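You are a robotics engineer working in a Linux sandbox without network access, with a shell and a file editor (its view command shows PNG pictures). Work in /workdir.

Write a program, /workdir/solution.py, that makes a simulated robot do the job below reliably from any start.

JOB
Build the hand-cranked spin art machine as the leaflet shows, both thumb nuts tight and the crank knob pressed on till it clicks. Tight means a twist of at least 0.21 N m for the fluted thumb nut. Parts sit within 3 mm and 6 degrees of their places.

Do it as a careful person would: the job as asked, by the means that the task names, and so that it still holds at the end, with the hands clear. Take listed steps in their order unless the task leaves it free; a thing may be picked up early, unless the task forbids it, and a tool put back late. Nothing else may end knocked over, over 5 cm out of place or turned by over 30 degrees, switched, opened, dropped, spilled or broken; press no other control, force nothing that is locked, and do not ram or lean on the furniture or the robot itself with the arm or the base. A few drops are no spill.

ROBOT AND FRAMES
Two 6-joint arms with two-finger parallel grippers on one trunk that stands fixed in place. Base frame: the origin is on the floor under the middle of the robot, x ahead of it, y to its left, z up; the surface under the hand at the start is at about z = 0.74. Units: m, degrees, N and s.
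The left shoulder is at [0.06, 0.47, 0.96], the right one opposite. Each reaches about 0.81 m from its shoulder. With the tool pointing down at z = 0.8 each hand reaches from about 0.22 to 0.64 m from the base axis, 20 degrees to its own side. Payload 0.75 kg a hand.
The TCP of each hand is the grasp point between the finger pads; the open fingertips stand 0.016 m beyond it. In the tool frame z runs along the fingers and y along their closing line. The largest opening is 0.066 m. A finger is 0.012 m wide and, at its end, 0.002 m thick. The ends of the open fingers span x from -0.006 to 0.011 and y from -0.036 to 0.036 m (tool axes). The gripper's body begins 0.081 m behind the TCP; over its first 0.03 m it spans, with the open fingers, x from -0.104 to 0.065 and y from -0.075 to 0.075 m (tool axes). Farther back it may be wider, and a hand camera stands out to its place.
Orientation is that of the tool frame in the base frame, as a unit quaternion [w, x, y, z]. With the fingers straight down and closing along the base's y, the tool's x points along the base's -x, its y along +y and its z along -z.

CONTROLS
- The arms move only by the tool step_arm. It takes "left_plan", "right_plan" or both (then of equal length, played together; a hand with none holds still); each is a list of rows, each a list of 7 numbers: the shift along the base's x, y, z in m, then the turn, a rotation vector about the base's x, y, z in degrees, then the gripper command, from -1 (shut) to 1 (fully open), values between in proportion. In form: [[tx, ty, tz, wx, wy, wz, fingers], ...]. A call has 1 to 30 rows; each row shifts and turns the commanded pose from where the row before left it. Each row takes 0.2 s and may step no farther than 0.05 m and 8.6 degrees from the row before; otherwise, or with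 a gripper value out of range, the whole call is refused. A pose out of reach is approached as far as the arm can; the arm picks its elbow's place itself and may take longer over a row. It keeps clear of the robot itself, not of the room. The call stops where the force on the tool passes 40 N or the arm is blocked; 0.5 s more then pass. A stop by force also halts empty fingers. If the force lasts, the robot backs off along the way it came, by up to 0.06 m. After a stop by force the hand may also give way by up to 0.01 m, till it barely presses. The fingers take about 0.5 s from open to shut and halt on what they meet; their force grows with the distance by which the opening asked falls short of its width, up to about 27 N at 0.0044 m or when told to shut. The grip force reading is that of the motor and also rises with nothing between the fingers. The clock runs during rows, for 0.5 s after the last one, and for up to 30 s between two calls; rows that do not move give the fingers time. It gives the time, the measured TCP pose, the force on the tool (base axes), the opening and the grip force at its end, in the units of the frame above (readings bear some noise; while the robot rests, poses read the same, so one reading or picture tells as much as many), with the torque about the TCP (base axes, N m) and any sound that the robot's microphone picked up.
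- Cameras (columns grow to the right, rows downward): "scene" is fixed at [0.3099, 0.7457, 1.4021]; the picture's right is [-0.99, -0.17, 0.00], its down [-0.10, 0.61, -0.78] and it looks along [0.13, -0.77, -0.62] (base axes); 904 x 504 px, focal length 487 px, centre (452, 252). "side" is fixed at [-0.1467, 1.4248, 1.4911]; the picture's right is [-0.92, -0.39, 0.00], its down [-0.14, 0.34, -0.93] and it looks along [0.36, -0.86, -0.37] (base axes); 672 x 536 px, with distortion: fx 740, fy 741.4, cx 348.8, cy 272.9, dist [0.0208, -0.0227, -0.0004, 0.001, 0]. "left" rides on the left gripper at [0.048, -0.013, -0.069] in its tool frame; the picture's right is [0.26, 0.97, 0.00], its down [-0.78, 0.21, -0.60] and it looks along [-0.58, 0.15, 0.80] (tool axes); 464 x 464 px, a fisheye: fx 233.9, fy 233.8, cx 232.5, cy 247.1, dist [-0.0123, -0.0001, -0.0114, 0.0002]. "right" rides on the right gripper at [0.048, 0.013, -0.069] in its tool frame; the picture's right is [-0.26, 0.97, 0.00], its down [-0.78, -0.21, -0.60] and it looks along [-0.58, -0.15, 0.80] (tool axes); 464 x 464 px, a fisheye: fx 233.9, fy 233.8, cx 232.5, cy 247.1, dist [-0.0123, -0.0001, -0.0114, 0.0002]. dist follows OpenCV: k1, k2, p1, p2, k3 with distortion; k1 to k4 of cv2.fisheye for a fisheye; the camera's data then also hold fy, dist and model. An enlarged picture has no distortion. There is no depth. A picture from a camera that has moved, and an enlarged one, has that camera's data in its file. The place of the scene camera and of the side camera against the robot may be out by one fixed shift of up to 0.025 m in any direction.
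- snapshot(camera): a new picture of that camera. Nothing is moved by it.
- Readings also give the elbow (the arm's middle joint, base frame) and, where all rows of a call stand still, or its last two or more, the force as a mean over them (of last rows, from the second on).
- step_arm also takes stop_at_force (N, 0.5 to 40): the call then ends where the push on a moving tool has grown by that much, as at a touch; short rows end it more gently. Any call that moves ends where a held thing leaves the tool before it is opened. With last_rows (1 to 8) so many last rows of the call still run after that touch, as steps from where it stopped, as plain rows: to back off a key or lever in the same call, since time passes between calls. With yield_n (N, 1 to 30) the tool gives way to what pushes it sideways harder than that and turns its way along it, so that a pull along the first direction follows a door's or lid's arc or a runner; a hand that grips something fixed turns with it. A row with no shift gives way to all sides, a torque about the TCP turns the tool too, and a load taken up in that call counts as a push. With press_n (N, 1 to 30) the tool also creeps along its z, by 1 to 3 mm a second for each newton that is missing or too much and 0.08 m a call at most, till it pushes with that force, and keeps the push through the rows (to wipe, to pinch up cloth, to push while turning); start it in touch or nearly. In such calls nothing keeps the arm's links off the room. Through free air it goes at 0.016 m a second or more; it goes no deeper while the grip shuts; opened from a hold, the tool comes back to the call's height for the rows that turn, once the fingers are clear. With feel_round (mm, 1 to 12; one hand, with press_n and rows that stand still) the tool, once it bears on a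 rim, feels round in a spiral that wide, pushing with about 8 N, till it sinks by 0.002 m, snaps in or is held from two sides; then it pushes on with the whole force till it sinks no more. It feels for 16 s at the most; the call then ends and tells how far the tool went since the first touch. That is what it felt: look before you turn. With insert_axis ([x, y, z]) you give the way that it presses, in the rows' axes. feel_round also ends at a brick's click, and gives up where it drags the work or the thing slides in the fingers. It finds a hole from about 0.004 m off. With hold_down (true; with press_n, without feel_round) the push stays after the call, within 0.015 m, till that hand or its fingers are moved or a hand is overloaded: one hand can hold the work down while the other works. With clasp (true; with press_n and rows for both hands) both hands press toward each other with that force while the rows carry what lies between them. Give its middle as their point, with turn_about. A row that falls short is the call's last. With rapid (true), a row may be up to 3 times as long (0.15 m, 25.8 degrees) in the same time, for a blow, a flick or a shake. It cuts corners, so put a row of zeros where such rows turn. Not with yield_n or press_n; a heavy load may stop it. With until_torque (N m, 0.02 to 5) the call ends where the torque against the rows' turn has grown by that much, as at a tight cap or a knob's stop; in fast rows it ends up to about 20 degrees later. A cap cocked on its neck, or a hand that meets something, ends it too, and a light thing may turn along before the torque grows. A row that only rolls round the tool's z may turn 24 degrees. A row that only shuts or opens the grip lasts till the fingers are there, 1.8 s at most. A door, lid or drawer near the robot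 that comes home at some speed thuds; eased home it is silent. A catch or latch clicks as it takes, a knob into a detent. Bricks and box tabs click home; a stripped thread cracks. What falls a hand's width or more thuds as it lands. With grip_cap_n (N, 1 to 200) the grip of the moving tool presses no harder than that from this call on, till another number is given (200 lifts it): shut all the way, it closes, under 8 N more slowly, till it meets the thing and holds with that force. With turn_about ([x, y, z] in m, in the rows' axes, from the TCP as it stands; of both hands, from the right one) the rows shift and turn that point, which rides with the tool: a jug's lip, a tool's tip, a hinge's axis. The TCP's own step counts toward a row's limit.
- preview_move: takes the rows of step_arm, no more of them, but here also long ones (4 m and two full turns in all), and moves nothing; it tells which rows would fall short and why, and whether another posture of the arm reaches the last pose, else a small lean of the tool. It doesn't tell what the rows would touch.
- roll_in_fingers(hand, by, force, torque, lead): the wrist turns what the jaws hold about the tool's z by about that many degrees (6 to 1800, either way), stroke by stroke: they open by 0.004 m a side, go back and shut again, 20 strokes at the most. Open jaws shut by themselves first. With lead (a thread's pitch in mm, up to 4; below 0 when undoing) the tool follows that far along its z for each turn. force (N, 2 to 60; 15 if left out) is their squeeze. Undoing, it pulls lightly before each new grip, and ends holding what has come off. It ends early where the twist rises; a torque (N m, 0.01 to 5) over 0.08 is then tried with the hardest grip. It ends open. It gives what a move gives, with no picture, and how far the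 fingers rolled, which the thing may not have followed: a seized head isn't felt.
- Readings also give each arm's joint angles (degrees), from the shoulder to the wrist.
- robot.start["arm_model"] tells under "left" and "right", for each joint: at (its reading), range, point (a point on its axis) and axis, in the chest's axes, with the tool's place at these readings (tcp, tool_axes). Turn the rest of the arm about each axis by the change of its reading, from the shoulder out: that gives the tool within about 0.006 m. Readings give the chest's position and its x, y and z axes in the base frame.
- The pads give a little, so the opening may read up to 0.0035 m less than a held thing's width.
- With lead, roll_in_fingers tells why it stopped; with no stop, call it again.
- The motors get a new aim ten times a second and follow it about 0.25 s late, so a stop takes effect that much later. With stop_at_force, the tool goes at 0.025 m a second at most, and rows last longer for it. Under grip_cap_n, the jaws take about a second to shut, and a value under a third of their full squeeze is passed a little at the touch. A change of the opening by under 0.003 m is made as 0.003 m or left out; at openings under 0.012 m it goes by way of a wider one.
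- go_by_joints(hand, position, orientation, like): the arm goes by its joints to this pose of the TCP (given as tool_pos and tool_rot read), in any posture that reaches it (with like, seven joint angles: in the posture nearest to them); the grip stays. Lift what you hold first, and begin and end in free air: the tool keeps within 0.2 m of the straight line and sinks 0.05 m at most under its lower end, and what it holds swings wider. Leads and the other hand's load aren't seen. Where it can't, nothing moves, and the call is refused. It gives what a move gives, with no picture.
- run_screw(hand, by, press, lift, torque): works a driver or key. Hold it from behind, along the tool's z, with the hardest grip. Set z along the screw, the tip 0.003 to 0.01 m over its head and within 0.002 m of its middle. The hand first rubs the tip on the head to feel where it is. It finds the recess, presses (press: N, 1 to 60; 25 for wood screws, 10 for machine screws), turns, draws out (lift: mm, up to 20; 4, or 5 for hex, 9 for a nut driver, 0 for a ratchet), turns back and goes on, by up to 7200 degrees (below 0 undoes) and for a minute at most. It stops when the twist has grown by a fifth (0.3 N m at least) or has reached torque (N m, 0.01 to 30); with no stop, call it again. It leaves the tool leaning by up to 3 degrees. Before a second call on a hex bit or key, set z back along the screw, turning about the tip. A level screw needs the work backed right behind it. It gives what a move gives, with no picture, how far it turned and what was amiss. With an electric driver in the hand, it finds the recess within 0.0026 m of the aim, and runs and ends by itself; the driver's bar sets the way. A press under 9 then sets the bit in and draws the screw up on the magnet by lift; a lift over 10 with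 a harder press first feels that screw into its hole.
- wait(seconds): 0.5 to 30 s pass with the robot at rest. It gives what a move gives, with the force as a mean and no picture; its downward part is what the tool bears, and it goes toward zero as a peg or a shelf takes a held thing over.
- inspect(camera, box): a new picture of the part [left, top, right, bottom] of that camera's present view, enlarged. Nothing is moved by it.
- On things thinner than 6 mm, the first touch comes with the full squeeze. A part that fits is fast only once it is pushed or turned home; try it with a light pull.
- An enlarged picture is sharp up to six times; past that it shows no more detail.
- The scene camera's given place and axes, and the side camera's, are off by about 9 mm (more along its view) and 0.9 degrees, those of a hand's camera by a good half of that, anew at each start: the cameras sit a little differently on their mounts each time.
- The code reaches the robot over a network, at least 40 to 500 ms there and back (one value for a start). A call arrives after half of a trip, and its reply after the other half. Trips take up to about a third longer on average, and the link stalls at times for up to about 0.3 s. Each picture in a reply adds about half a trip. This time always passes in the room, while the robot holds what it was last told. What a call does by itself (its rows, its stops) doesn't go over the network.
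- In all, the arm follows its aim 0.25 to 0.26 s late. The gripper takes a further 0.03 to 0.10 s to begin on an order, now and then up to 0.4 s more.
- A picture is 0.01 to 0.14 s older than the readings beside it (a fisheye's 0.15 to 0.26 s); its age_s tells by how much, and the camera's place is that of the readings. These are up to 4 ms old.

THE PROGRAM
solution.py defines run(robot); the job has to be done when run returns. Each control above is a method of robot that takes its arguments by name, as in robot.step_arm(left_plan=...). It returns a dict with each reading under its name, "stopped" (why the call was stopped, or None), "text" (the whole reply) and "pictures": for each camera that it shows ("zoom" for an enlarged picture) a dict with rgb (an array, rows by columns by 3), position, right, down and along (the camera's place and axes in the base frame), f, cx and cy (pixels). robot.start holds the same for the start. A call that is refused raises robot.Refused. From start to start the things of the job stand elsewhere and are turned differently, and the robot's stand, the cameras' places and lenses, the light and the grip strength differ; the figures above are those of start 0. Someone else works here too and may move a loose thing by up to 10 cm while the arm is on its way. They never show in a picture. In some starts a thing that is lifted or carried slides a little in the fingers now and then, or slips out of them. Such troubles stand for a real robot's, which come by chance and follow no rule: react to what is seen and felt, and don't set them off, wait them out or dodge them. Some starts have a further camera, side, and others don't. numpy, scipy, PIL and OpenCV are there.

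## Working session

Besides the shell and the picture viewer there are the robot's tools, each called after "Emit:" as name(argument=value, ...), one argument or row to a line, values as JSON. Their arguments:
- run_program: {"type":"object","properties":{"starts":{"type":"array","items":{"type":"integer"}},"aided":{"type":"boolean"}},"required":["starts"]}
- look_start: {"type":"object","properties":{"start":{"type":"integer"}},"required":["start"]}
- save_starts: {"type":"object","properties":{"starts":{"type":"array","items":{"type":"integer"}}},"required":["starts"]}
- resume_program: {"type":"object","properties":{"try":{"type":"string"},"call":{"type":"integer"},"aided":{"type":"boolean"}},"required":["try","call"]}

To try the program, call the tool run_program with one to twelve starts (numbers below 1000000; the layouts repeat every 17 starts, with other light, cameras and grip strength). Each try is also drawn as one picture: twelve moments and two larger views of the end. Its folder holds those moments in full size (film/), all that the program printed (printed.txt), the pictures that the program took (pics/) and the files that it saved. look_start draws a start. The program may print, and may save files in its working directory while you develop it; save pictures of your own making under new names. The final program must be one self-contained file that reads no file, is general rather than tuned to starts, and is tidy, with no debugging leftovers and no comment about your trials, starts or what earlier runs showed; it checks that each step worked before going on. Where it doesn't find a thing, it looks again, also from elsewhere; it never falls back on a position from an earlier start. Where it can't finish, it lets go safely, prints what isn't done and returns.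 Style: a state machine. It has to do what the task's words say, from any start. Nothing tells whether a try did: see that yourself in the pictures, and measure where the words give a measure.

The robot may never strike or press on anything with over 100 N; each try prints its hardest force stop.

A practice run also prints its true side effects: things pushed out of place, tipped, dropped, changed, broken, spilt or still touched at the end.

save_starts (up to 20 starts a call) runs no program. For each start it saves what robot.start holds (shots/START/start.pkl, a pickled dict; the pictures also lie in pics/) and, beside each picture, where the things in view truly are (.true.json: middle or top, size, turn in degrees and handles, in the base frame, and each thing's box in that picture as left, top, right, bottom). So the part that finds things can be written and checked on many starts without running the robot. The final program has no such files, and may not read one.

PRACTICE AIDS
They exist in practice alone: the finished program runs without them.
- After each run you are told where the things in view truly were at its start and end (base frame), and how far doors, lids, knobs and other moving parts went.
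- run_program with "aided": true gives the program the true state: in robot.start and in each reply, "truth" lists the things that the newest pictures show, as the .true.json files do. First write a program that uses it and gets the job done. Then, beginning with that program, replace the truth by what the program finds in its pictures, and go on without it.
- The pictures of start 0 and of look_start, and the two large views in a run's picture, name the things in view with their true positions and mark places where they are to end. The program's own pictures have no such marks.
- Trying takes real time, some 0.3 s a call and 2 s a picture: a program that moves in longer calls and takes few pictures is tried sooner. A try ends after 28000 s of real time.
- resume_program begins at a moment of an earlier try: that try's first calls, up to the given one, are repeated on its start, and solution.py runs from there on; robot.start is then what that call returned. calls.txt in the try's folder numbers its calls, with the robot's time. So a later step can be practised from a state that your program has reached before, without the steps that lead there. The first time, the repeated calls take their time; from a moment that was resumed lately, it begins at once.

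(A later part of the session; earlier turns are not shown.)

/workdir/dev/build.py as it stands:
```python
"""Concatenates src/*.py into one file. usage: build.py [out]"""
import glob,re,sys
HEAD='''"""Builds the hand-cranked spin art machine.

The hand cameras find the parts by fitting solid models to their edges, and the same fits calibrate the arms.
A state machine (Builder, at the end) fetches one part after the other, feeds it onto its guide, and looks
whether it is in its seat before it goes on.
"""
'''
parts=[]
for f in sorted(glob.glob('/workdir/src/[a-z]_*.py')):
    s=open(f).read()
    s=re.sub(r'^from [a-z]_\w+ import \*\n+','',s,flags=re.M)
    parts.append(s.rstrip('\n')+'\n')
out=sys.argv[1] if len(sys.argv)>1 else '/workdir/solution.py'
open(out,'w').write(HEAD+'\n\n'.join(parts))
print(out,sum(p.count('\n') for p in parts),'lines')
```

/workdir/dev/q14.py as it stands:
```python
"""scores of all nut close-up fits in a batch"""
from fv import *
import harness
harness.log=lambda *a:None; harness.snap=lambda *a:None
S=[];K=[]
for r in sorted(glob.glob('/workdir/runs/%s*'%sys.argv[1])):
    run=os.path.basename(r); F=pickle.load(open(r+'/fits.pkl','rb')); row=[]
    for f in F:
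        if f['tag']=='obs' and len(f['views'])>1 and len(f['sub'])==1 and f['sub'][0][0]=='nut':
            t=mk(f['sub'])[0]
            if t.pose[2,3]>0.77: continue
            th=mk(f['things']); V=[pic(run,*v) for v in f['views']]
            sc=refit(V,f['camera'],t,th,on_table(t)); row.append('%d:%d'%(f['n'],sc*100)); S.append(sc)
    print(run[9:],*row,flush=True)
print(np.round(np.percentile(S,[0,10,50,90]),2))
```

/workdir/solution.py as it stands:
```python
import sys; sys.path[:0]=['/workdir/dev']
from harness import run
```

```bash
cd /workdir; cat src/a_geom.py src/b_kin.py src/f_belief.py src/g_arm.py; grep -ho "heard: [a-z ]*" runs/032_*/texts.txt | sort | uniq -c
```

```text
import collections
import contextlib
import copy
import functools
import itertools

import numpy as np
import cv2
from scipy import ndimage, optimize, spatial


# ---------------------------------------------------------------- geometry

UP = np.array([0.0, 0.0, 1.0])


def unit(v):
    v = np.asarray(v, float)
    return v / max(np.linalg.norm(v), 1e-12)


def rot(vec):
    """Rotation matrix of a rotation vector in radians."""
    return cv2.Rodrigues(np.asarray(vec, float))[0]


def rotvec(R):
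    w = np.array([R[2, 1] - R[1, 2], R[0, 2] - R[2, 0], R[1, 0] - R[0, 1]]) / 2
    s, c = np.linalg.norm(w), (np.trace(R[:3, :3]) - 1) / 2
    if c < -0.9:
        return cv2.Rodrigues(np.ascontiguousarray(R[:3, :3]))[0].ravel()
    return w * (np.arctan2(s, c) / s if s > 1e-12 else 1.0)


def rot_z(degrees):
    return rot([0, 0, np.radians(degrees)])


def pose(R=None, p=(0, 0, 0)):
    T = np.eye(4)
    if R is not None:
        T[:3, :3] = R
    T[:3, 3] = p
    return T


def shift(x=0.0, y=0.0, z=0.0):
    return pose(None, (x, y, z))


def inv(T):
    return pose(T[:3, :3].T, -T[:3, :3].T @ T[:3, 3])


def twisted(T, twist):
    """A pose shifted and turned about its own origin, both in the outer frame's axes."""
    return pose(rot(twist[3:]) @ T[:3, :3], T[:3, 3] + twist[:3])


def difference(goal, T):
    """The twist that takes a pose to the goal."""
    return np.r_[goal[:3, 3] - T[:3, 3], rotvec(goal[:3, :3] @ T[:3, :3].T)]


def raised(T, height):
    return shift(z=height) @ T


def swung(T, degrees, point):
    """A pose turned about the upright axis through a point."""
    return pose(rot_z(degrees), point) @ shift(*-point) @ T


def wrapped(angle, period):
    return (angle + period / 2) % period - period / 2


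def tilt(T):
    return np.degrees(np.arccos(np.clip(T[2, 2], -1, 1)))


def yaw(T):
    return np.degrees(np.arctan2(T[1, 0], T[0, 0]))


def apply(T, points):
    return np.asarray(points, float) @ T[:3, :3].T + T[:3, 3]


def quat_matrix(q):
    w, x, y, z = unit(q)
    return np.array([[1 - 2 * (y * y + z * z), 2 * (x * y - w * z), 2 * (x * z + w * y)],
                     [2 * (x * y + w * z), 1 - 2 * (x * x + z * z), 2 * (y * z - w * x)],
                     [2 * (x * z - w * y), 2 * (y * z + w * x), 1 - 2 * (x * x + y * y)]])


def matrix_quat(R):
    vec = rotvec(R)
    angle = np.linalg.norm(vec)
    return np.r_[np.cos(angle / 2), np.sin(angle / 2) * unit(vec)]
from a_geom import *


# ---------------------------------------------------------------- arm kinematics

SIDES = {"left": 1.0, "right": -1.0}
ELBOW_OFFSET, UPPER_ARM, FOREARM, HAND = 0.05955, 0.3, 0.3, 0.1998
JOINT_LOW = np.array([-165.0, -95, 10, -110, 22, -165])
JOINT_HIGH = np.array([165.0, 68.5, 170, 110, 120, 165])
JOINT_ENDS = np.array([[-173.0, -102, 4, -173, -103, -173], [173, 69.8, 176, 173, 124, 173]])


def shoulder(side):
    return np.array([0.06, 0.47 * SIDES[side], 0.96])


def forward(side, q):
    """Tool pose, joint points and joint axes for six joint angles in degrees."""
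    s = SIDES[side]
    offsets = (shoulder(side), (0, 0, 0), (ELBOW_OFFSET, 0, UPPER_ARM), (0, 0, 0), (0, 0, FOREARM), (0, 0, 0))
    local = np.array([(0, 0, -s), (0, 1, 0), (0, 1, 0), (0, 0, -s), (0, 1, 0), (0, 0, -s)], float)
    T, points, axes = np.eye(4), [], []
    for offset, axis, angle in zip(offsets, local, np.radians(q)):
        T = T @ pose(rot(axis * angle), offset)
        points.append(T[:3, 3])
        axes.append(T[:3, :3] @ axis)
    return T @ shift(z=HAND), np.array(points), np.array(axes)


def jacobian(side, q):
    """Tool shift (m) and turn (rad) per degree of each joint."""
    T, points, axes = forward(side, q)
    return np.radians(np.vstack([np.cross(axes, T[:3, 3] - points).T, axes.T]))


def inverse(side, T):
    """Joint angles for one tool pose or a stack of them; a pose out of reach gives a straight elbow."""
    s = SIDES[side]
    R = T[..., :3, :3]
    d = T[..., :3, 3] - HAND * R[..., 2] - shoulder(side)
    yaw, out, high = np.arctan2(d[..., 1], d[..., 0]), np.hypot(d[..., 0], d[..., 1]), d[..., 2]
    upper, crook = np.hypot(ELBOW_OFFSET, UPPER_ARM), np.arctan2(ELBOW_OFFSET, UPPER_ARM)
    bend = np.arccos(np.clip((out ** 2 + high ** 2 - upper ** 2 - FOREARM ** 2) / (2 * upper * FOREARM), -1, 1))
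    first = np.arctan2(out, high) - np.arctan2(FOREARM * np.sin(bend), upper + FOREARM * np.cos(bend))
    cy, sy = np.cos(yaw)[..., None], np.sin(yaw)[..., None]
    cp, sp = np.cos(first + bend)[..., None], np.sin(first + bend)[..., None]
    ahead = cy * R[..., 0, :] + sy * R[..., 1, :]
    x, y, z = cp * ahead - sp * R[..., 2, :], cy * R[..., 1, :] - sy * R[..., 0, :], sp * ahead + cp * R[..., 2, :]
    return np.degrees(np.stack([-s * yaw, first - crook, bend + crook, -s * np.arctan2(y[..., 2], x[..., 2]),
                                np.arccos(np.clip(z[..., 2], -1, 1)), -s * np.arctan2(z[..., 1], -z[..., 0])], -1))


def tool_rotation(heading, lean=0.0):
    """Fingers down and leaning toward the heading, which is also the way that the hand's camera faces."""
    return rot_z(heading) @ rot([0, np.radians(180 - lean), 0])
from e_vision import *


# ---------------------------------------------------------------- one filter over the arms' errors and the things' poses

GOOD_FIT = 0.58


def lever(offset):
    """Takes a twist about one point to the twist about a point at this offset."""
    link = np.eye(6)
    link[:3, 3:] = np.cross(np.eye(3), offset).T
    return link


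class Belief:
    """A Kalman filter. Each owner keeps its own estimate and takes corrections; the covariance is kept here."""

    def __init__(self):
        self.covariance, self.slots = np.zeros((0, 0)), {}

    def reset(self, owner, root):
        """Forgets all about an owner's error but its spread."""
        if owner not in self.slots:
            self.slots[owner] = slice(len(self.covariance), len(self.covariance) + len(root))
            self.covariance = np.pad(self.covariance, (0, len(root)))
        self.fade(owner, np.zeros(len(root)), root)

    def fade(self, owner, kept, root):
        slot = self.slots[owner]
        self.covariance[slot] *= kept[:, None]
        self.covariance[:, slot] *= kept
        self.loosen(owner, root)

    def loosen(self, owner, root):
        slot = self.slots[owner]
        self.covariance[slot, slot] += root @ root.T

    def tie(self, thing, parent, root):
        """The thing now sits on the parent, with some play."""
        self.reset(thing, 0 * root)
        link, own, other = lever(thing.pose[:3, 3] - parent.pose[:3, 3]), self.slots[thing], self.slots[parent]
        self.covariance[own] = link @ self.covariance[other]
        self.covariance[:, own] = self.covariance[:, other] @ link.T
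        self.loosen(thing, root)

    def predict(self, arm, subjects):
        """How the camera and the subjects move with the errors, and the root of their covariance."""
        eye = arm.camera[:3, 3]
        gain = np.zeros((6 * len(subjects) + 6, len(self.covariance)))
        gain[:6, self.slots[arm]] = arm.sensitivity(eye)
        noise = [np.diag(spread(0.15, 0.05))]
        for k, thing in enumerate(subjects):
            gain[6 * k + 6:6 * k + 12, self.slots[thing]] = np.eye(6)
            blur = 0.002 * np.linalg.norm(thing.middle - eye)
            noise.append(np.repeat([blur, blur / thing.shape.radius], 3))
        return gain, np.linalg.cholesky(gain @ self.covariance @ gain.T + np.diag(np.concatenate(noise) ** 2))

    @staticmethod
    def best_fit(arm, views, subjects, things, root):
        before, fits = [thing.pose for thing in subjects], []
        for start in np.vstack([np.zeros(root.shape[1]), np.random.default_rng(0).normal(0, 0.7, (4, root.shape[1]))]):
            fits.append(Fit(views, arm.camera, subjects, things, root, 6, start, arm.own_things()))
            for thing, at in zip(subjects, before):
                thing.pose = at
            if fits[-1].overall > 0.82 or fits[0].sway < 5:
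                break
        return max(fits, key=lambda fit: fit.overall)

    def observe(self, arm, views, subjects, things, repeats=2):
        """Fits the subjects in an arm's views and learns from those that fit well. Gives these."""
        camera = arm.camera
        gain, root = self.predict(arm, subjects)
        fit = self.best_fit(arm, views, subjects, things, root)
        if repeats and subjects[0].kind == "base" and fit.overall < 0.88:
            freer = np.hstack([root, np.eye(len(root), 6) @ spread(3, 0.8)])
            if self.best_fit(arm, views, subjects, things, freer).overall > max(fit.overall + 0.05, GOOD_FIT):
                self.loosen(arm, np.diag(0.4 * arm.SPREAD))
                return self.observe(arm, views, subjects, things, repeats - 1)
        for thing, support in zip(subjects, fit.support):
            thing.score = support
        good = [thing for thing, count in zip(subjects, fit.count)
                if thing.score > GOOD_FIT + 0.12 * (fit.sway > 12) and count >= 12]
        if len(good) < len(subjects):
            return self.observe(arm, views, good, things, repeats) if good else []
        link = np.linalg.solve(root, gain @ self.covariance).T
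        for owner, slot in self.slots.items():
            owner.correct(link[slot] @ fit.value)
        if repeats and np.linalg.norm(difference(fit.camera, camera)[3:]) > np.radians(1.2):
            return self.observe(arm, views, subjects, things, repeats - 1)
        self.covariance -= link @ (np.eye(len(root)) - fit.covariance) @ link.T
        self.covariance = (self.covariance + self.covariance.T) / 2
        return subjects
from f_belief import *


# ---------------------------------------------------------------- one arm: its calibration, its moves and its camera

OPEN, TIP, PAD = 0.066, 0.016, np.array([0.0007, 0.0, 0.012])


class Setback(Exception):
    """A step did not work out."""


class Stopped(Setback):
    """The robot cut a move short."""


class Arm:
    """Works in true hand poses. Its error is made of joint offsets, the stand's twist, the hand's twist and a drift."""

    OFFSETS, STAND, WRIST, DRIFT = slice(0, 6), slice(6, 12), slice(12, 18), slice(18, 24)
    SPREAD = np.r_[1.2, 0.8, 1.0, 3.5, 2.5, 3.5, np.diag(spread([1.5, 1.5, 3], 0.15)), np.diag(spread(1, 0.3)),
                   np.diag(spread(0.7, 0.15))]
    FINGER_FRAME = shift(0.0027, 0, -0.0015)
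    DEAD_BAND = np.array([0.12, 0.8, 0.36, 0.08, 0.2, 0.17])
    JITTER = np.array([0.04, 0.06, 0.1, 0.05, 0.08, 0.06])

    def __init__(self, robot, side, belief):
        self.robot, self.side, self.belief = robot, side, belief
        self.error = np.zeros(len(self.SPREAD))
        belief.reset(self, np.diag(self.SPREAD))
        self.lead = np.outer([-1, 1], self.DEAD_BAND)
        self.way = np.zeros(6)
        self.asked, self.held, self.grasp = OPEN, None, None
        self.parked, self.clicked, self.astray = False, False, True
        self.read(robot.start)
        self.aim = forward(side, self.q - self.sag(self.q))[0]
        self.looked_at = self.q
        self.view, self.white = View(robot.start["pictures"][side]), None
        self.mount = inv(forward(side, self.q)[0]) @ self.view.given

    # -- calibration

    def correct(self, change):
        self.error += change

    def frames(self):
        stand = twisted(shift(*shoulder(self.side)), self.error[self.STAND]) @ shift(*-shoulder(self.side))
        return stand, twisted(self.FINGER_FRAME, self.error[self.WRIST] + self.error[self.DRIFT])

    def hand_at(self, q):
        stand, wrist = self.frames()
        return stand @ forward(self.side, q + self.error[self.OFFSETS])[0] @ wrist

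    def joints_for(self, hands):
        stand, wrist = self.frames()
        return inverse(self.side, inv(stand) @ hands @ inv(wrist)) - self.error[self.OFFSETS]

    def reach(self, hands):
        """From the shoulder to the wrist."""
        stand, wrist = self.frames()
        return (inv(stand) @ hands @ inv(wrist) @ shift(z=-HAND))[..., :3, 3] - shoulder(self.side)

    @property
    def hand(self):
        return self.hand_at(self.q)

    @property
    def camera(self):
        return self.hand @ self.mount

    def sensitivity(self, point):
        """The twist about a point that rides on the hand, for each part of the error."""
        hand, points, axes = forward(self.side, self.q + self.error[self.OFFSETS])

        def turns(about, pivots):
            return np.vstack([np.cross(about, point - pivots).T, about.T])

        def frame(about, pivot):
            return np.hstack([np.vstack([about.T, np.zeros((3, 3))]), turns(about, pivot)])
        wrist = frame(hand[:3, :3].T, hand[:3, 3])
        return np.hstack([np.radians(turns(axes, points)), frame(np.eye(3), shoulder(self.side)), wrist, wrist])

    def calibrate_mount(self):
        """Finds the camera's true place on the hand from the open fingers. Tells whether that worked."""
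        self.white = None
        views = [self.picture(), self.picture([132, 110, 332, 310])]
        hand = pose(tool_rotation(0), (0, 0, 1))
        things, camera = hand_things(hand, OPEN), hand @ self.mount
        for used, mm, degrees in ((views[:1], 6, 0.5), (views, 1.5, 0.3)):
            fit = Fit(used, camera, things[:2], things, np.vstack([spread(mm, degrees), np.zeros((12, 6))]), rounds=5)
            camera = fit.camera
        if fit.overall > 0.6:
            self.mount = inv(hand) @ camera
        return fit.overall > 0.6

    # -- readings and pictures

    def read(self, reply):
        """Takes the joint angles from a reply, sharpened by the finer readings of the tool and the elbow."""
        side = self.side
        q = np.delete(reply[side + "_joint angles"], 2).astype(float)
        tool, points, axes = forward(side, q)
        elbow = np.radians(np.cross(axes, points[2] - points).T) * [1, 1, 0, 0, 0, 0]
        off = difference(pose(quat_matrix(reply[side + "_tool_rot"]), reply[side + "_tool_pos"]), tool)
        weight = 1 / np.repeat([0.035, 0.035, 1e-4, 7e-4, 3e-4], 3)
        self.q = q + np.linalg.lstsq(np.vstack([np.eye(6), jacobian(side, q), elbow]) * weight[:, None],
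                                     np.r_[np.zeros(6), off, reply[side + "_elbow"] - points[2]] * weight, rcond=None)[0]
        self.opening, self.force, self.moment = (np.array(reply[f"{side}_{name}"]) for name in ("opening", "force", "moment"))
        self.clicked |= any(word in reply["text"].partition("heard")[2] for word in ("click", "snap"))
        self.reply = reply

    def rest(self, seconds=0.5):
        self.read(self.robot.wait(seconds=seconds))

    def picture(self, box=None):
        travel = np.linalg.norm(self.q - self.looked_at)
        kept = np.ones(len(self.error))
        kept[self.DRIFT] = np.exp(-travel / 30)
        self.belief.fade(self, kept, np.diag(self.SPREAD * np.sqrt(1 - kept ** 2)))
        self.error, self.looked_at = self.error * kept, self.q
        if box is None:
            self.view = View(self.robot.snapshot(camera=self.side)["pictures"][self.side], self.white)
            self.white = self.view.white
            return self.view
        return View(self.robot.inspect(camera=self.side, box=[int(x) for x in box])["pictures"]["zoom"], self.white)

    def pixels(self, points):
        return self.view.project(apply(inv(self.camera), np.atleast_2d(points)))

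    def close_up(self, points, margin=10):
        """An enlarged picture of the part of the view that shows these points."""
        pixels = np.clip(self.pixels(points), 0, self.view.size)
        half = np.clip(np.ptp(pixels, axis=0).max() / 2 + margin, 40, 120)
        middle = np.clip((pixels.min(0) + pixels.max(0)) / 2, half, self.view.size - half)
        return self.picture([*middle - half, *middle + half])

    def own_things(self):
        """What of the hand and its load may hide things."""
        hand = self.hand
        if self.held:
            self.held.pose = hand @ inv(self.grasp)
        return hand_things(hand, self.opening + 0.001 * bool(self.held)) + [self.held] * bool(self.held)

    # -- moves

    @staticmethod
    def sag(q):
        upper, fore = np.sin(np.radians(q[1] + 11)), np.sin(np.radians(q[1] + q[2]))
        return np.array([0, 0.8 * upper + 0.53 * fore, 0.45 * fore, 0, 0, 0])

    def take_aim(self):
        """Once track of the commanded pose is lost, sets it outright to where the hand is."""
        if self.astray:
            self.lead, self.way = np.outer([-1, 1], self.DEAD_BAND), np.zeros(6)
            aim = self.command(np.maximum(self.q, (-180, -180, 30, -180, -180, -180)))
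            self.read(self.robot.go_by_joints(hand=self.side, position=aim[:3, 3].tolist(),
                                              orientation=matrix_quat(aim[:3, :3]).tolist(),
                                              like=np.insert(self.q, 2, 0).tolist()))
            self.aim, self.astray = aim, False

    def send(self, aims, **options):
        """Commands these poses in turn, one a row."""
        rows = []
        for aim in aims:
            step = difference(aim, self.aim)
            parts = int(max(np.linalg.norm(step[:3]) / 0.049, np.linalg.norm(step[3:]) / np.radians(8.5))) + 1
            rows += [np.r_[step[:3], np.degrees(step[3:])] / parts] * parts
            self.aim = aim
        if not self.play(rows, **options):
            raise Stopped("the arm does not get there")

    def play(self, rows, **options):
        """Plays shifts and turns with the opening that is asked. Tells whether no row fell short."""
        rows = np.c_[rows, np.full(len(rows), 2 * self.asked / OPEN - 1)]
        for first in range(0, len(rows), 30):
            reply = self.robot.step_arm(**{self.side + "_plan": rows[first:first + 30].tolist()}, **options)
            self.read(reply)
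            if reply["stopped"] or "out of reach" in reply["text"]:
                self.aim, self.way, self.astray = forward(self.side, self.q)[0], np.zeros(6), True
                if reply["stopped"]:
                    raise Stopped(reply["stopped"])
                return False
        return True

    def command(self, q):
        """The pose to ask for so that the joints come to rest at these angles."""
        lead = self.lead.mean(0) + self.way * (self.lead[1] - self.lead[0]) / 2
        return forward(self.side, q - self.sag(q) + lead)[0]

    def follow(self, path, free=True, **options):
        """Goes through joint angles, leading each joint by its dead band. Moves in free air teach it the bands."""
        aims, last = [], self.q
        for q in path:
            moving = np.abs(q - last) > 0.02
            self.way = np.where(moving, np.sign(q - last), self.way * 0.5)
            aims.append(self.command(q))
            last = np.where(moving, q, last)
        # The robot leaves out very small turns; a slight roll and its undoing make it take the last pose in full.
        roll = pose(rot_z(0.6 * SIDES[self.side] * (1 if self.way[5] > 0 else -1)))
        self.send(aims[:-1] + [aims[-1] @ roll, aims[-1]], **options)
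        if free and np.linalg.norm(self.reach(self.hand)) < 0.592:
            miss = np.clip(self.q - path[-1], -1, 1) * (np.abs(self.way) > 0.9)
            self.lead -= miss * np.where(np.outer([-1, 1], self.way) > 0, 0.5, 0.3)
            middle, band = self.lead.mean(0), (self.lead[1] - self.lead[0]) / 2
            self.lead = middle + np.outer([-1, 1], np.clip(band, 0.5 * self.DEAD_BAND, 1.6 * self.DEAD_BAND))
            self.astray |= np.abs(middle).max() > 1.2

    def glide(self, hands, pace=0.035, **options):
        """Goes through hand poses that lie close together, at about this pace a row, easing in and out."""
        steps = np.array([difference(b, a) for a, b in zip(hands, hands[1:])])
        effort = np.maximum(np.linalg.norm(steps[:, :3], axis=1) / pace, np.linalg.norm(steps[:, 3:], axis=1) / 0.125)
        done = np.r_[0, np.cumsum(effort + 1e-6)]
        count = int(np.ceil(done[-1] + min(done[-1], 1.5)))
        speed = np.minimum(np.minimum(np.arange(count) + 1.5, count - np.arange(count)), 2.5)
        joints = np.clip(self.joints_for(np.array(hands)), *JOINT_ENDS)
        stops = np.cumsum(speed) / speed.sum() * done[-1]
        self.follow(np.array([np.interp(stops, done, joints[:, j]) for j in range(6)]).T, **options)

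    def line(self, goal, pace=0.02, **options):
        self.glide(straight(self.hand, goal), pace, **options)

    def miss(self, goal, point):
        """The twist that takes a point of the hand to where the goal puts it."""
        return difference(goal @ shift(*point), self.hand @ shift(*point))

    def nudge(self, goal, point, lever=0.06, **options):
        """One small move toward the goal. Only joints that help are moved, and they are spared a change of direction."""
        weight = np.array([1, 1, 0.5, lever, lever, lever])
        off = self.miss(goal, point) * weight
        J = self.sensitivity(apply(self.hand, point))[:, self.OFFSETS] * weight[:, None]
        offers = []
        for used in (np.arange(1, 64)[:, None] >> np.arange(6)) & 1 > 0:
            change = np.zeros(6)
            change[used] = np.linalg.solve(J[:, used].T @ J[:, used] + 5e-8 * np.eye(used.sum()), J[:, used].T @ off)
            jitter = used * np.where(change * self.way > 0, self.JITTER, self.JITTER + 0.15 * self.DEAD_BAND)
            offers.append((np.sum((off - J @ change) ** 2) + np.sum((J * jitter) ** 2) + 5e-8 * change @ change, change))
        self.follow([self.q + min(offers, key=lambda offer: offer[0])[1]], **options)

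    def home_in(self, goal, point, within=0.0005, lever=0.06, tries=6, **options):
        """Nudges the hand till a point of it is where the goal puts it. Gives what is left."""
        for attempt in range(tries + 1):
            off = np.linalg.norm(self.miss(goal, point) * [1, 1, 0.5, lever, lever, lever])
            if off < within or attempt == tries:
                return off
            self.nudge(goal, point, lever, **options)

    @property
    def rolled(self):
        """How far the hand is turned about its own axis."""
        return -SIDES[self.side] * self.q[5]

    @property
    def twist(self):
        """The torque that the hand exerts about its own axis."""
        return -self.moment @ self.hand[:3, 2]

    def roll(self, degrees, pace, **options):
        """Turns the hand about its own axis, which takes the last joint alone."""
        count = int(abs(degrees) / pace) + 1
        self.aim = self.aim @ pose(rot_z(degrees))
        self.play([np.r_[0, 0, 0, self.aim[:3, 2] * degrees / count]] * count, **options)

    def grip(self, opening):
        self.asked = float(np.clip(opening, 0, OPEN))
        self.play(np.zeros((1, 6)))


def straight(start, goal):
    step = difference(goal, start)
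    count = int(max(np.linalg.norm(step[:3]) / 0.01, np.linalg.norm(step[3:]) / 0.06)) + 1
    return [twisted(start, step * k / count) for k in range(count + 1)]
     12 heard: snap 
```

```bash
cd /workdir; sed -n 320,375p src/l_task.py; cat src/h_find.py
```

```text
    def push(self, part, way):
        """Slides a part over the table with the shut fingers. Tells whether there was a way to try."""
        if not way:
            return False
        (arm, touch, slide), before = way, part.pose
        arm.asked = 0.02
        if self.hover(arm, part, touch) and np.linalg.norm(difference(part.pose, before)[3:]) < 0.4:
            arm.grip(0)
            self.reach_down(arm, part, touch)
            part.pose = shift(*slide) @ part.pose
            self.world.belief.reset(part, spread([8, 8, 0.3], [0.3, 0.3, 4]))
            with contextlib.suppress(Stopped):
                arm.line(part.pose @ touch, 0.005, free=False, stop_at_force=28)
            arm.line(shift(*-0.004 * unit(slide)) @ arm.hand, free=False)
            self.rise()
            arm.asked = OPEN
            self.hover(arm, part, touch)
        return True

    # -- placing

    @property
    def goal(self):
        move = self.move
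        return self.seats(move.part)[0][move.seat] @ pose(rot_z(self.spin)) if move.spot is None else move.spot

    def hand_over_goal(self, height):
        return raised(self.goal, height) @ self.arm.grasp

    def carry(self):
        """Brings the part over its goal; a bottle higher, so that it stands out from its holder of the same colour."""
        self.spin, height = 0.0, self.step.entries[0] / 1e3 if self.move.spot is None else 0.0
        self.travel(self.arm, within_reach(self.arm, self.hand_over_goal(height + (0.04 if "bottle" in self.move.part.kind else 0.012))))
        return self.insert if self.move.spot is None else self.set_down

    @property
    def offset(self):
        """The twist that takes the held part from its goal to where it is."""
        return difference(self.arm.hand @ inv(self.arm.grasp), self.goal)

    def sink(self, height, pace=0.005, free=False):
        """Lowers the part in one go till its foot is so high over its goal."""
        self.arm.line(self.hand_over_goal(height), pace, free=free)

    def feed(self, height, sway=0.0015, twist=0.0, patience=9, clear=np.inf, stride=0.002, bias=np.zeros(2)):
        """Lowers the part in small steps, so that it presses lightly at most. Where it is held up, it is worked
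        sideways and to and fro. Above the height `clear` it touches nothing. Tells whether it got down."""
        arm, stalls, lowest = self.arm, 0, self.offset[2]
        lever = np.clip(arm.held.shape.radius, 0.04, 0.16)
        while self.offset[2] > height + 0.001 and stalls < patience:
            level = max(self.offset[2] - stride, height) - 0.0005 * min(stalls, 4)
            search = max(stalls - 2, 0)
            aside = bias + sway * min(search / 2, 1.5) * np.array([np.cos(2.4 * search), np.sin(2.4 * search)])
            turn = np.radians(twist) * min(stalls, 4) / 4 * (-1) ** stalls
            arm.nudge(twisted(self.goal, np.r_[aside, level, 0, 0, turn]) @ arm.grasp, inv(arm.grasp)[:3, 3], lever,
                      free=level > clear)
from g_arm import *


# ---------------------------------------------------------------- finding parts in a picture

KEY_COLOURS = {"bush": "brass", "pillar": "steel", "crank gear": "orange", "double gear": "green",
               "spindle gear": "yellow", "bridge": "white", "nut": "black", "teal bottle": "teal",
               "pink bottle": "pink", "bowl": "blue", "cradle": "purple", "canvas": "white", "ring": "red",
               "crank arm": "orange", "knob": "black"}
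OBLONG = ("bridge", "cradle", "canvas", "crank arm")
REVERSIBLE = ("bush", "pillar", "canvas")
PILLAR_MOUTH = Shape([Solid("black", Cone(40, 41, 6.3))])


def resting_poses(kind):
    """The ways in which a part can lie on a level surface, upright first."""
    points = SHAPES[kind].outline(UP, 0.002)[:, :3]
    centre = points.mean(0) * [1, 0, 1]
    turns = [rot([np.radians(angle), 0, 0]) for angle in range(360)]
    heights = np.array([-((points - centre) @ R[2]).min() for R in turns])
    lowest = heights <= ndimage.minimum_filter1d(heights, 25, mode="wrap")
    last = 90 if kind in REVERSIBLE else 270 if kind == "crank arm" else 180
    return [pose(turns[k], -turns[k] @ centre + heights[k] * UP) for k in range(last + 1) if lowest[k] or k == 0]


def propped_poses(kind):
    """Some of the ways in which a part can lean on something."""
    shape, last = SHAPES[kind], 90 if kind in REVERSIBLE else 180
    axes = [(1, 0, 0), (0, 1, 0), (-1, 0, 0), (0, -1, 0)][:4 if kind == "crank arm" else 2 if kind in OBLONG else 1]
    turns = [rot(np.radians(angle) * np.array(axis)) for axis in axes for angle in (22, 45, 68, 90, 112, 135, 158) if angle <= last]
    return [pose(R, -R @ shape.centre * (1, 1, 0) - (shape.points @ R[2]).min() * UP) for R in turns]


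RESTS = {kind: resting_poses(kind) for kind in KEY_COLOURS}
PROPPED = {kind: propped_poses(kind) for kind in KEY_COLOURS}


class Scan:
    """The patches of colour in a view that the known things do not explain."""

    def __init__(self, view, camera, things):
        self.view, self.camera, self.things = view, camera, things
        self.eye, size = camera[:3, 3], tuple(int(n) for n in view.size)
        grid = np.stack(np.meshgrid(*(np.arange(0.5, n, 2) for n in size)), -1)
        rays = self.rays(grid.reshape(-1, 2))
        depth, colour, _, owner = cast(things, self.eye, rays)
        furniture = np.array([thing.kind not in KEY_COLOURS and thing.kind != "base" for thing in things] + [False])
        blind = furniture[owner] | (depth > 0.6) | ~view.shows(grid.reshape(-1, 2), 4)
        self.depth, self.colour, blind = (cv2.resize(np.float32(x).reshape(grid.shape[:2]), size, interpolation=cv2.INTER_NEAREST)
                                          for x in (depth, colour, blind))
        self.usable = ~grown(blind > 0, 3)
        self.hue, self.sat, self.value = hue_sat_value(cv2.GaussianBlur(view.rgb, (0, 0), 0.6))

    def rays(self, pixels):
        return self.view.rays(pixels) @ self.camera[:3, :3].T

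    def ground(self, pixel, height):
        ray = self.rays(np.array([pixel]))[0]
        return self.eye + ray * (height - self.eye[2]) / min(ray[2], -0.05)

    def shown(self, *colours):
        return np.isin(self.colour, [COLOURS.index(colour) for colour in colours])

    def backdrop(self, window, grounds=("table", "slate")):
        """The brightness of the ground round each pixel."""
        level = np.zeros_like(self.value)
        for ground in grounds:
            known = self.shown(ground) & self.usable & (self.sat < 0.3)
            nearest = ndimage.distance_transform_edt(~known[::2, ::2], return_distances=False, return_indices=True)
            filled = np.uint8(np.clip(self.value[::2, ::2][tuple(nearest)], 0, 255))
            smooth = cv2.resize(cv2.medianBlur(filled, window), self.value.shape[::-1])
            level = np.where(self.shown("slate") | (ground == "table"), smooth, level)
        return level

    def mask(self, colour, fallen):
        if colour in HUES:
            mask, alike = likeness(colour, self.hue, self.sat) > 0.5, [colour, "orange" if colour == "brass" else colour]
        elif colour == "white":
            mask, alike = (self.value > 1.09 * self.backdrop(61)) & (self.sat < 0.2), ["white", "steel"]
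        else:
            window = 31 if self.eye[2] > TABLE_Z + 0.19 else 71
            mask = (self.value < {"black": 0.55, "steel": 0.85}[colour] * self.backdrop(window)) & (self.sat < 0.35)
            alike = ["black", "steel", "paper"] if fallen else [c for c in COLOURS if c not in ("table", "slate")]
        return mask & self.usable & ~grown(self.shown(*alike), 2)

    def blobs(self, colour, fallen=False):
        """The pixels of each patch of a colour."""
        mask = self.mask(colour, fallen)
        if colour == "steel":
            mask = cv2.morphologyEx(np.uint8(mask), cv2.MORPH_OPEN, disc(3)) > 0
        labels, _ = ndimage.label(grown(mask, 1))
        labels *= mask
        brightness = self.value / (self.backdrop(31, ("table",)) + 1)
        for k, box in enumerate(ndimage.find_objects(labels)):
            pixels = np.argwhere(labels[box] == k + 1)[:, ::-1] + [box[1].start, box[0].start]
            dull = np.median(brightness[pixels[:, 1], pixels[:, 0]]) < 0.92
            if len(pixels) >= 12 and (dull or colour != "brass"):
                yield pixels

    def floors(self, blob, fallen, tall):
        """The heights of the surfaces on which a thing may lie that makes a patch so high over its foot."""
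        pixels = blob[::len(blob) // 200 + 1]
        behind = np.maximum(self.eye[2] + self.rays(pixels)[:, 2] * self.depth[pixels[:, 1], pixels[:, 0]], TABLE_Z)
        if not fallen:
            return [np.median(behind) if np.median(behind) < TABLE_Z + 0.02 else TABLE_Z]
        rays, eye = self.rays(pixels), self.eye - tall * UP
        behind = np.maximum(np.r_[behind, eye[2] + rays[:, 2] * cast(self.things, eye, rays)[0]], TABLE_Z)
        level = np.rint((behind - TABLE_Z) / 0.008)
        wide = [k for k, count in collections.Counter(level).most_common(3) if count > 0.12 * len(level)]
        return [np.median(behind[level == k]) for k in {*wide, level.min()}]

    def guesses(self, blob, shape, colour, floor, rests, yaws):
        """Poses in which the shape covers the blob, each with its overlap."""
        centre = blob.mean(0)
        across = 2 * shape.radius * self.view.f[0] / np.linalg.norm(self.ground(centre, floor + shape.high[2]) - self.eye)
        slim = min(0.8 * (shape.high - shape.low)[0] / shape.radius, 1)
        if not 0.35 * slim * across < np.ptp(blob, axis=0).max() + 2 < 1.6 * across:
            return []
        stride = max(int(np.sqrt(np.prod(np.ptp(blob, axis=0) + 0.6 * across)) / 40), 1)
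        low, high = np.maximum(blob.min(0) - int(0.3 * across), 0), np.minimum(blob.max(0) + int(0.3 * across), self.view.size)
        pixels = np.mgrid[low[0]:high[0]:stride, low[1]:high[1]:stride].reshape(2, -1).T
        pixels = pixels[self.usable[pixels[:, 1], pixels[:, 0]]]
        own = np.zeros(self.usable.shape, bool)
        own[blob[:, 1], blob[:, 0]] = True
        own, depth, rays = own[pixels[:, 1], pixels[:, 0]], self.depth[pixels[:, 1], pixels[:, 0]], self.rays(pixels)
        found = []
        for rest in rests if own.sum() > 8 else ():
            for angle in np.arange(0, 360, 360 / yaws(rest)):
                thing = Thing(None, pose(rot_z(angle), (0, 0, floor)) @ rest, shape)
                height = thing.middle[2]
                thing.pose[:3, 3] += self.ground(centre, height) - thing.middle
                for _ in range(3):
                    far, colours, _, _ = cast([thing], self.eye, rays)
                    covers = (colours == COLOURS.index(colour)) & (far < depth + 0.002)
                    overlap = (covers & own).sum() / (covers | own).sum()
                    if not covers.any():
                        break
                    step = self.ground(pixels[own].mean(0), height) - self.ground(pixels[covers].mean(0), height)
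                    thing.pose[:3, 3] += step
                    if overlap < 0.2 or np.linalg.norm(step) < 0.06 * shape.radius:
                        break
                found.append((overlap, thing.pose))
        return found

    def candidates(self, kind, fallen):
        """For each patch that may be such a part: some things that explain it, in distinct poses."""
        rests = RESTS[kind] if fallen else RESTS[kind][1:2] if kind == "knob" else RESTS[kind][:1]
        searches = [(SHAPES[kind], KEY_COLOURS[kind], rests, PROPPED[kind] * fallen)]
        if kind == "pillar":
            searches = [(PILLAR_MOUTH, "black", rests[:1], []), (SHAPES[kind], "steel", rests[1:], PROPPED[kind] * fallen)]

        def yaws(rest):
            return 1 if abs(rest[2, 2]) > 0.99 and kind not in OBLONG else 48 if kind == "bridge" else 16
        for shape, colour, *groups in searches:
            for blob in self.blobs(colour, fallen) if groups[0] else ():
                things, floors = [], self.floors(blob, fallen, apply(groups[0][0], shape.centre)[2])
                for propped, rests in enumerate(groups):
                    guesses = [guess for floor in floors for guess in self.guesses(blob, shape, colour, floor, rests, yaws)]
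                    for at in distinct(guesses, 3 + fallen):
                        things.append(Thing(kind, at))
                        things[-1].propped = bool(propped)
                if things:
                    yield things

    def in_sight(self, thing):
        """The share of a thing that neither the picture's rim nor a known thing hides."""
        points = thing.points
        pixels = self.view.project(apply(inv(self.camera), points))
        column, row = np.clip(np.rint(pixels), 0, self.view.size - 1).astype(int).T
        before = np.linalg.norm(points - self.eye, axis=1) < self.depth[row, column] + 0.005
        return np.mean(self.view.shows(pixels) & before)

    def stands_out(self, thing):
        """Whether a white thing is brighter than the table nearly all round."""
        rim = thing.points[thing.points[:, 2] > thing.middle[2] - 0.003]
        pixels = self.view.project(apply(inv(self.camera), rim))
        inside = np.zeros(self.usable.shape, np.uint8)
        cv2.fillConvexPoly(inside, cv2.convexHull(np.int32(np.rint(pixels))), 1)
        round_it = grown(inside, 7) & ~grown(inside, 3)
        level = np.median(self.value[inside > 0])
        return np.mean((self.value[round_it] < 0.95 * level) & (self.usable | self.shown("paper"))[round_it]) > 0.8

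    def bases(self):
        """Poses of the base that pairs of teal and pink rings suggest."""
        height = TABLE_Z + HOLDER_TOP / 1e3 - 0.004
        teals, pinks = ([self.ground(blob.mean(0), height) for blob in self.blobs(colour) if len(blob) > 60]
                        for colour in ("teal", "pink"))
        for teal in teals:
            for pink in pinks:
                if abs(np.linalg.norm(teal - pink) * 1e3 - 2 * HOLDER_Y) < 20:
                    across = unit(teal - pink)
                    R = np.array([np.cross(across, UP), across, UP]).T
                    yield pose(R, (*(teal + pink)[:2] / 2, TABLE_Z)) @ shift(x=STUD_X / 1e3)


def distinct(guesses, count):
    """The poses of the best guesses, none much like another."""
    chosen, least = [], max([0.35, *(0.75 * overlap for overlap, _ in guesses)])
    for overlap, at in sorted(guesses, key=lambda guess: -guess[0]):
        if overlap > least and all(np.linalg.norm(difference(at, other) * (0, 0, 60, 1, 1, 1)) > 0.7 for other in chosen):
            chosen.append(at)
        if len(chosen) == count:
            break
    return chosen


def disc(radius):
    return np.uint8(np.hypot(*np.mgrid[-radius:radius + 1, -radius:radius + 1]) <= radius + 0.1)


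def grown(mask, pixels):
    return cv2.dilate(np.uint8(mask), disc(pixels)) > 0
```

```bash
cd /workdir; df -h . | tail -1; du -sh runs | tail -1; for r in runs/02[5-9]_* runs/030_* ; do rm -rf $r/pics; done; du -sh runs; cp -r src dev/src_033; python3 dev/build.py; python3 -c "import solution" && python3 -m pyflakes solution.py 2>&1 | head; awk 'length>130' solution.py | wc -l; grep -n "print(\|open(" solution.py
```

```text
/dev/vda        252G  8.1G   74G  10% /
6.5G	runs
5.5G	runs
/workdir/solution.py 2725 lines
python3.13: No module named pyflakes
15
1640:def footprint(thing):
1658:                cells, top = footprint(thing)
2729:        print(f"Not done: {', '.join(left)} ({self.trouble})")
```

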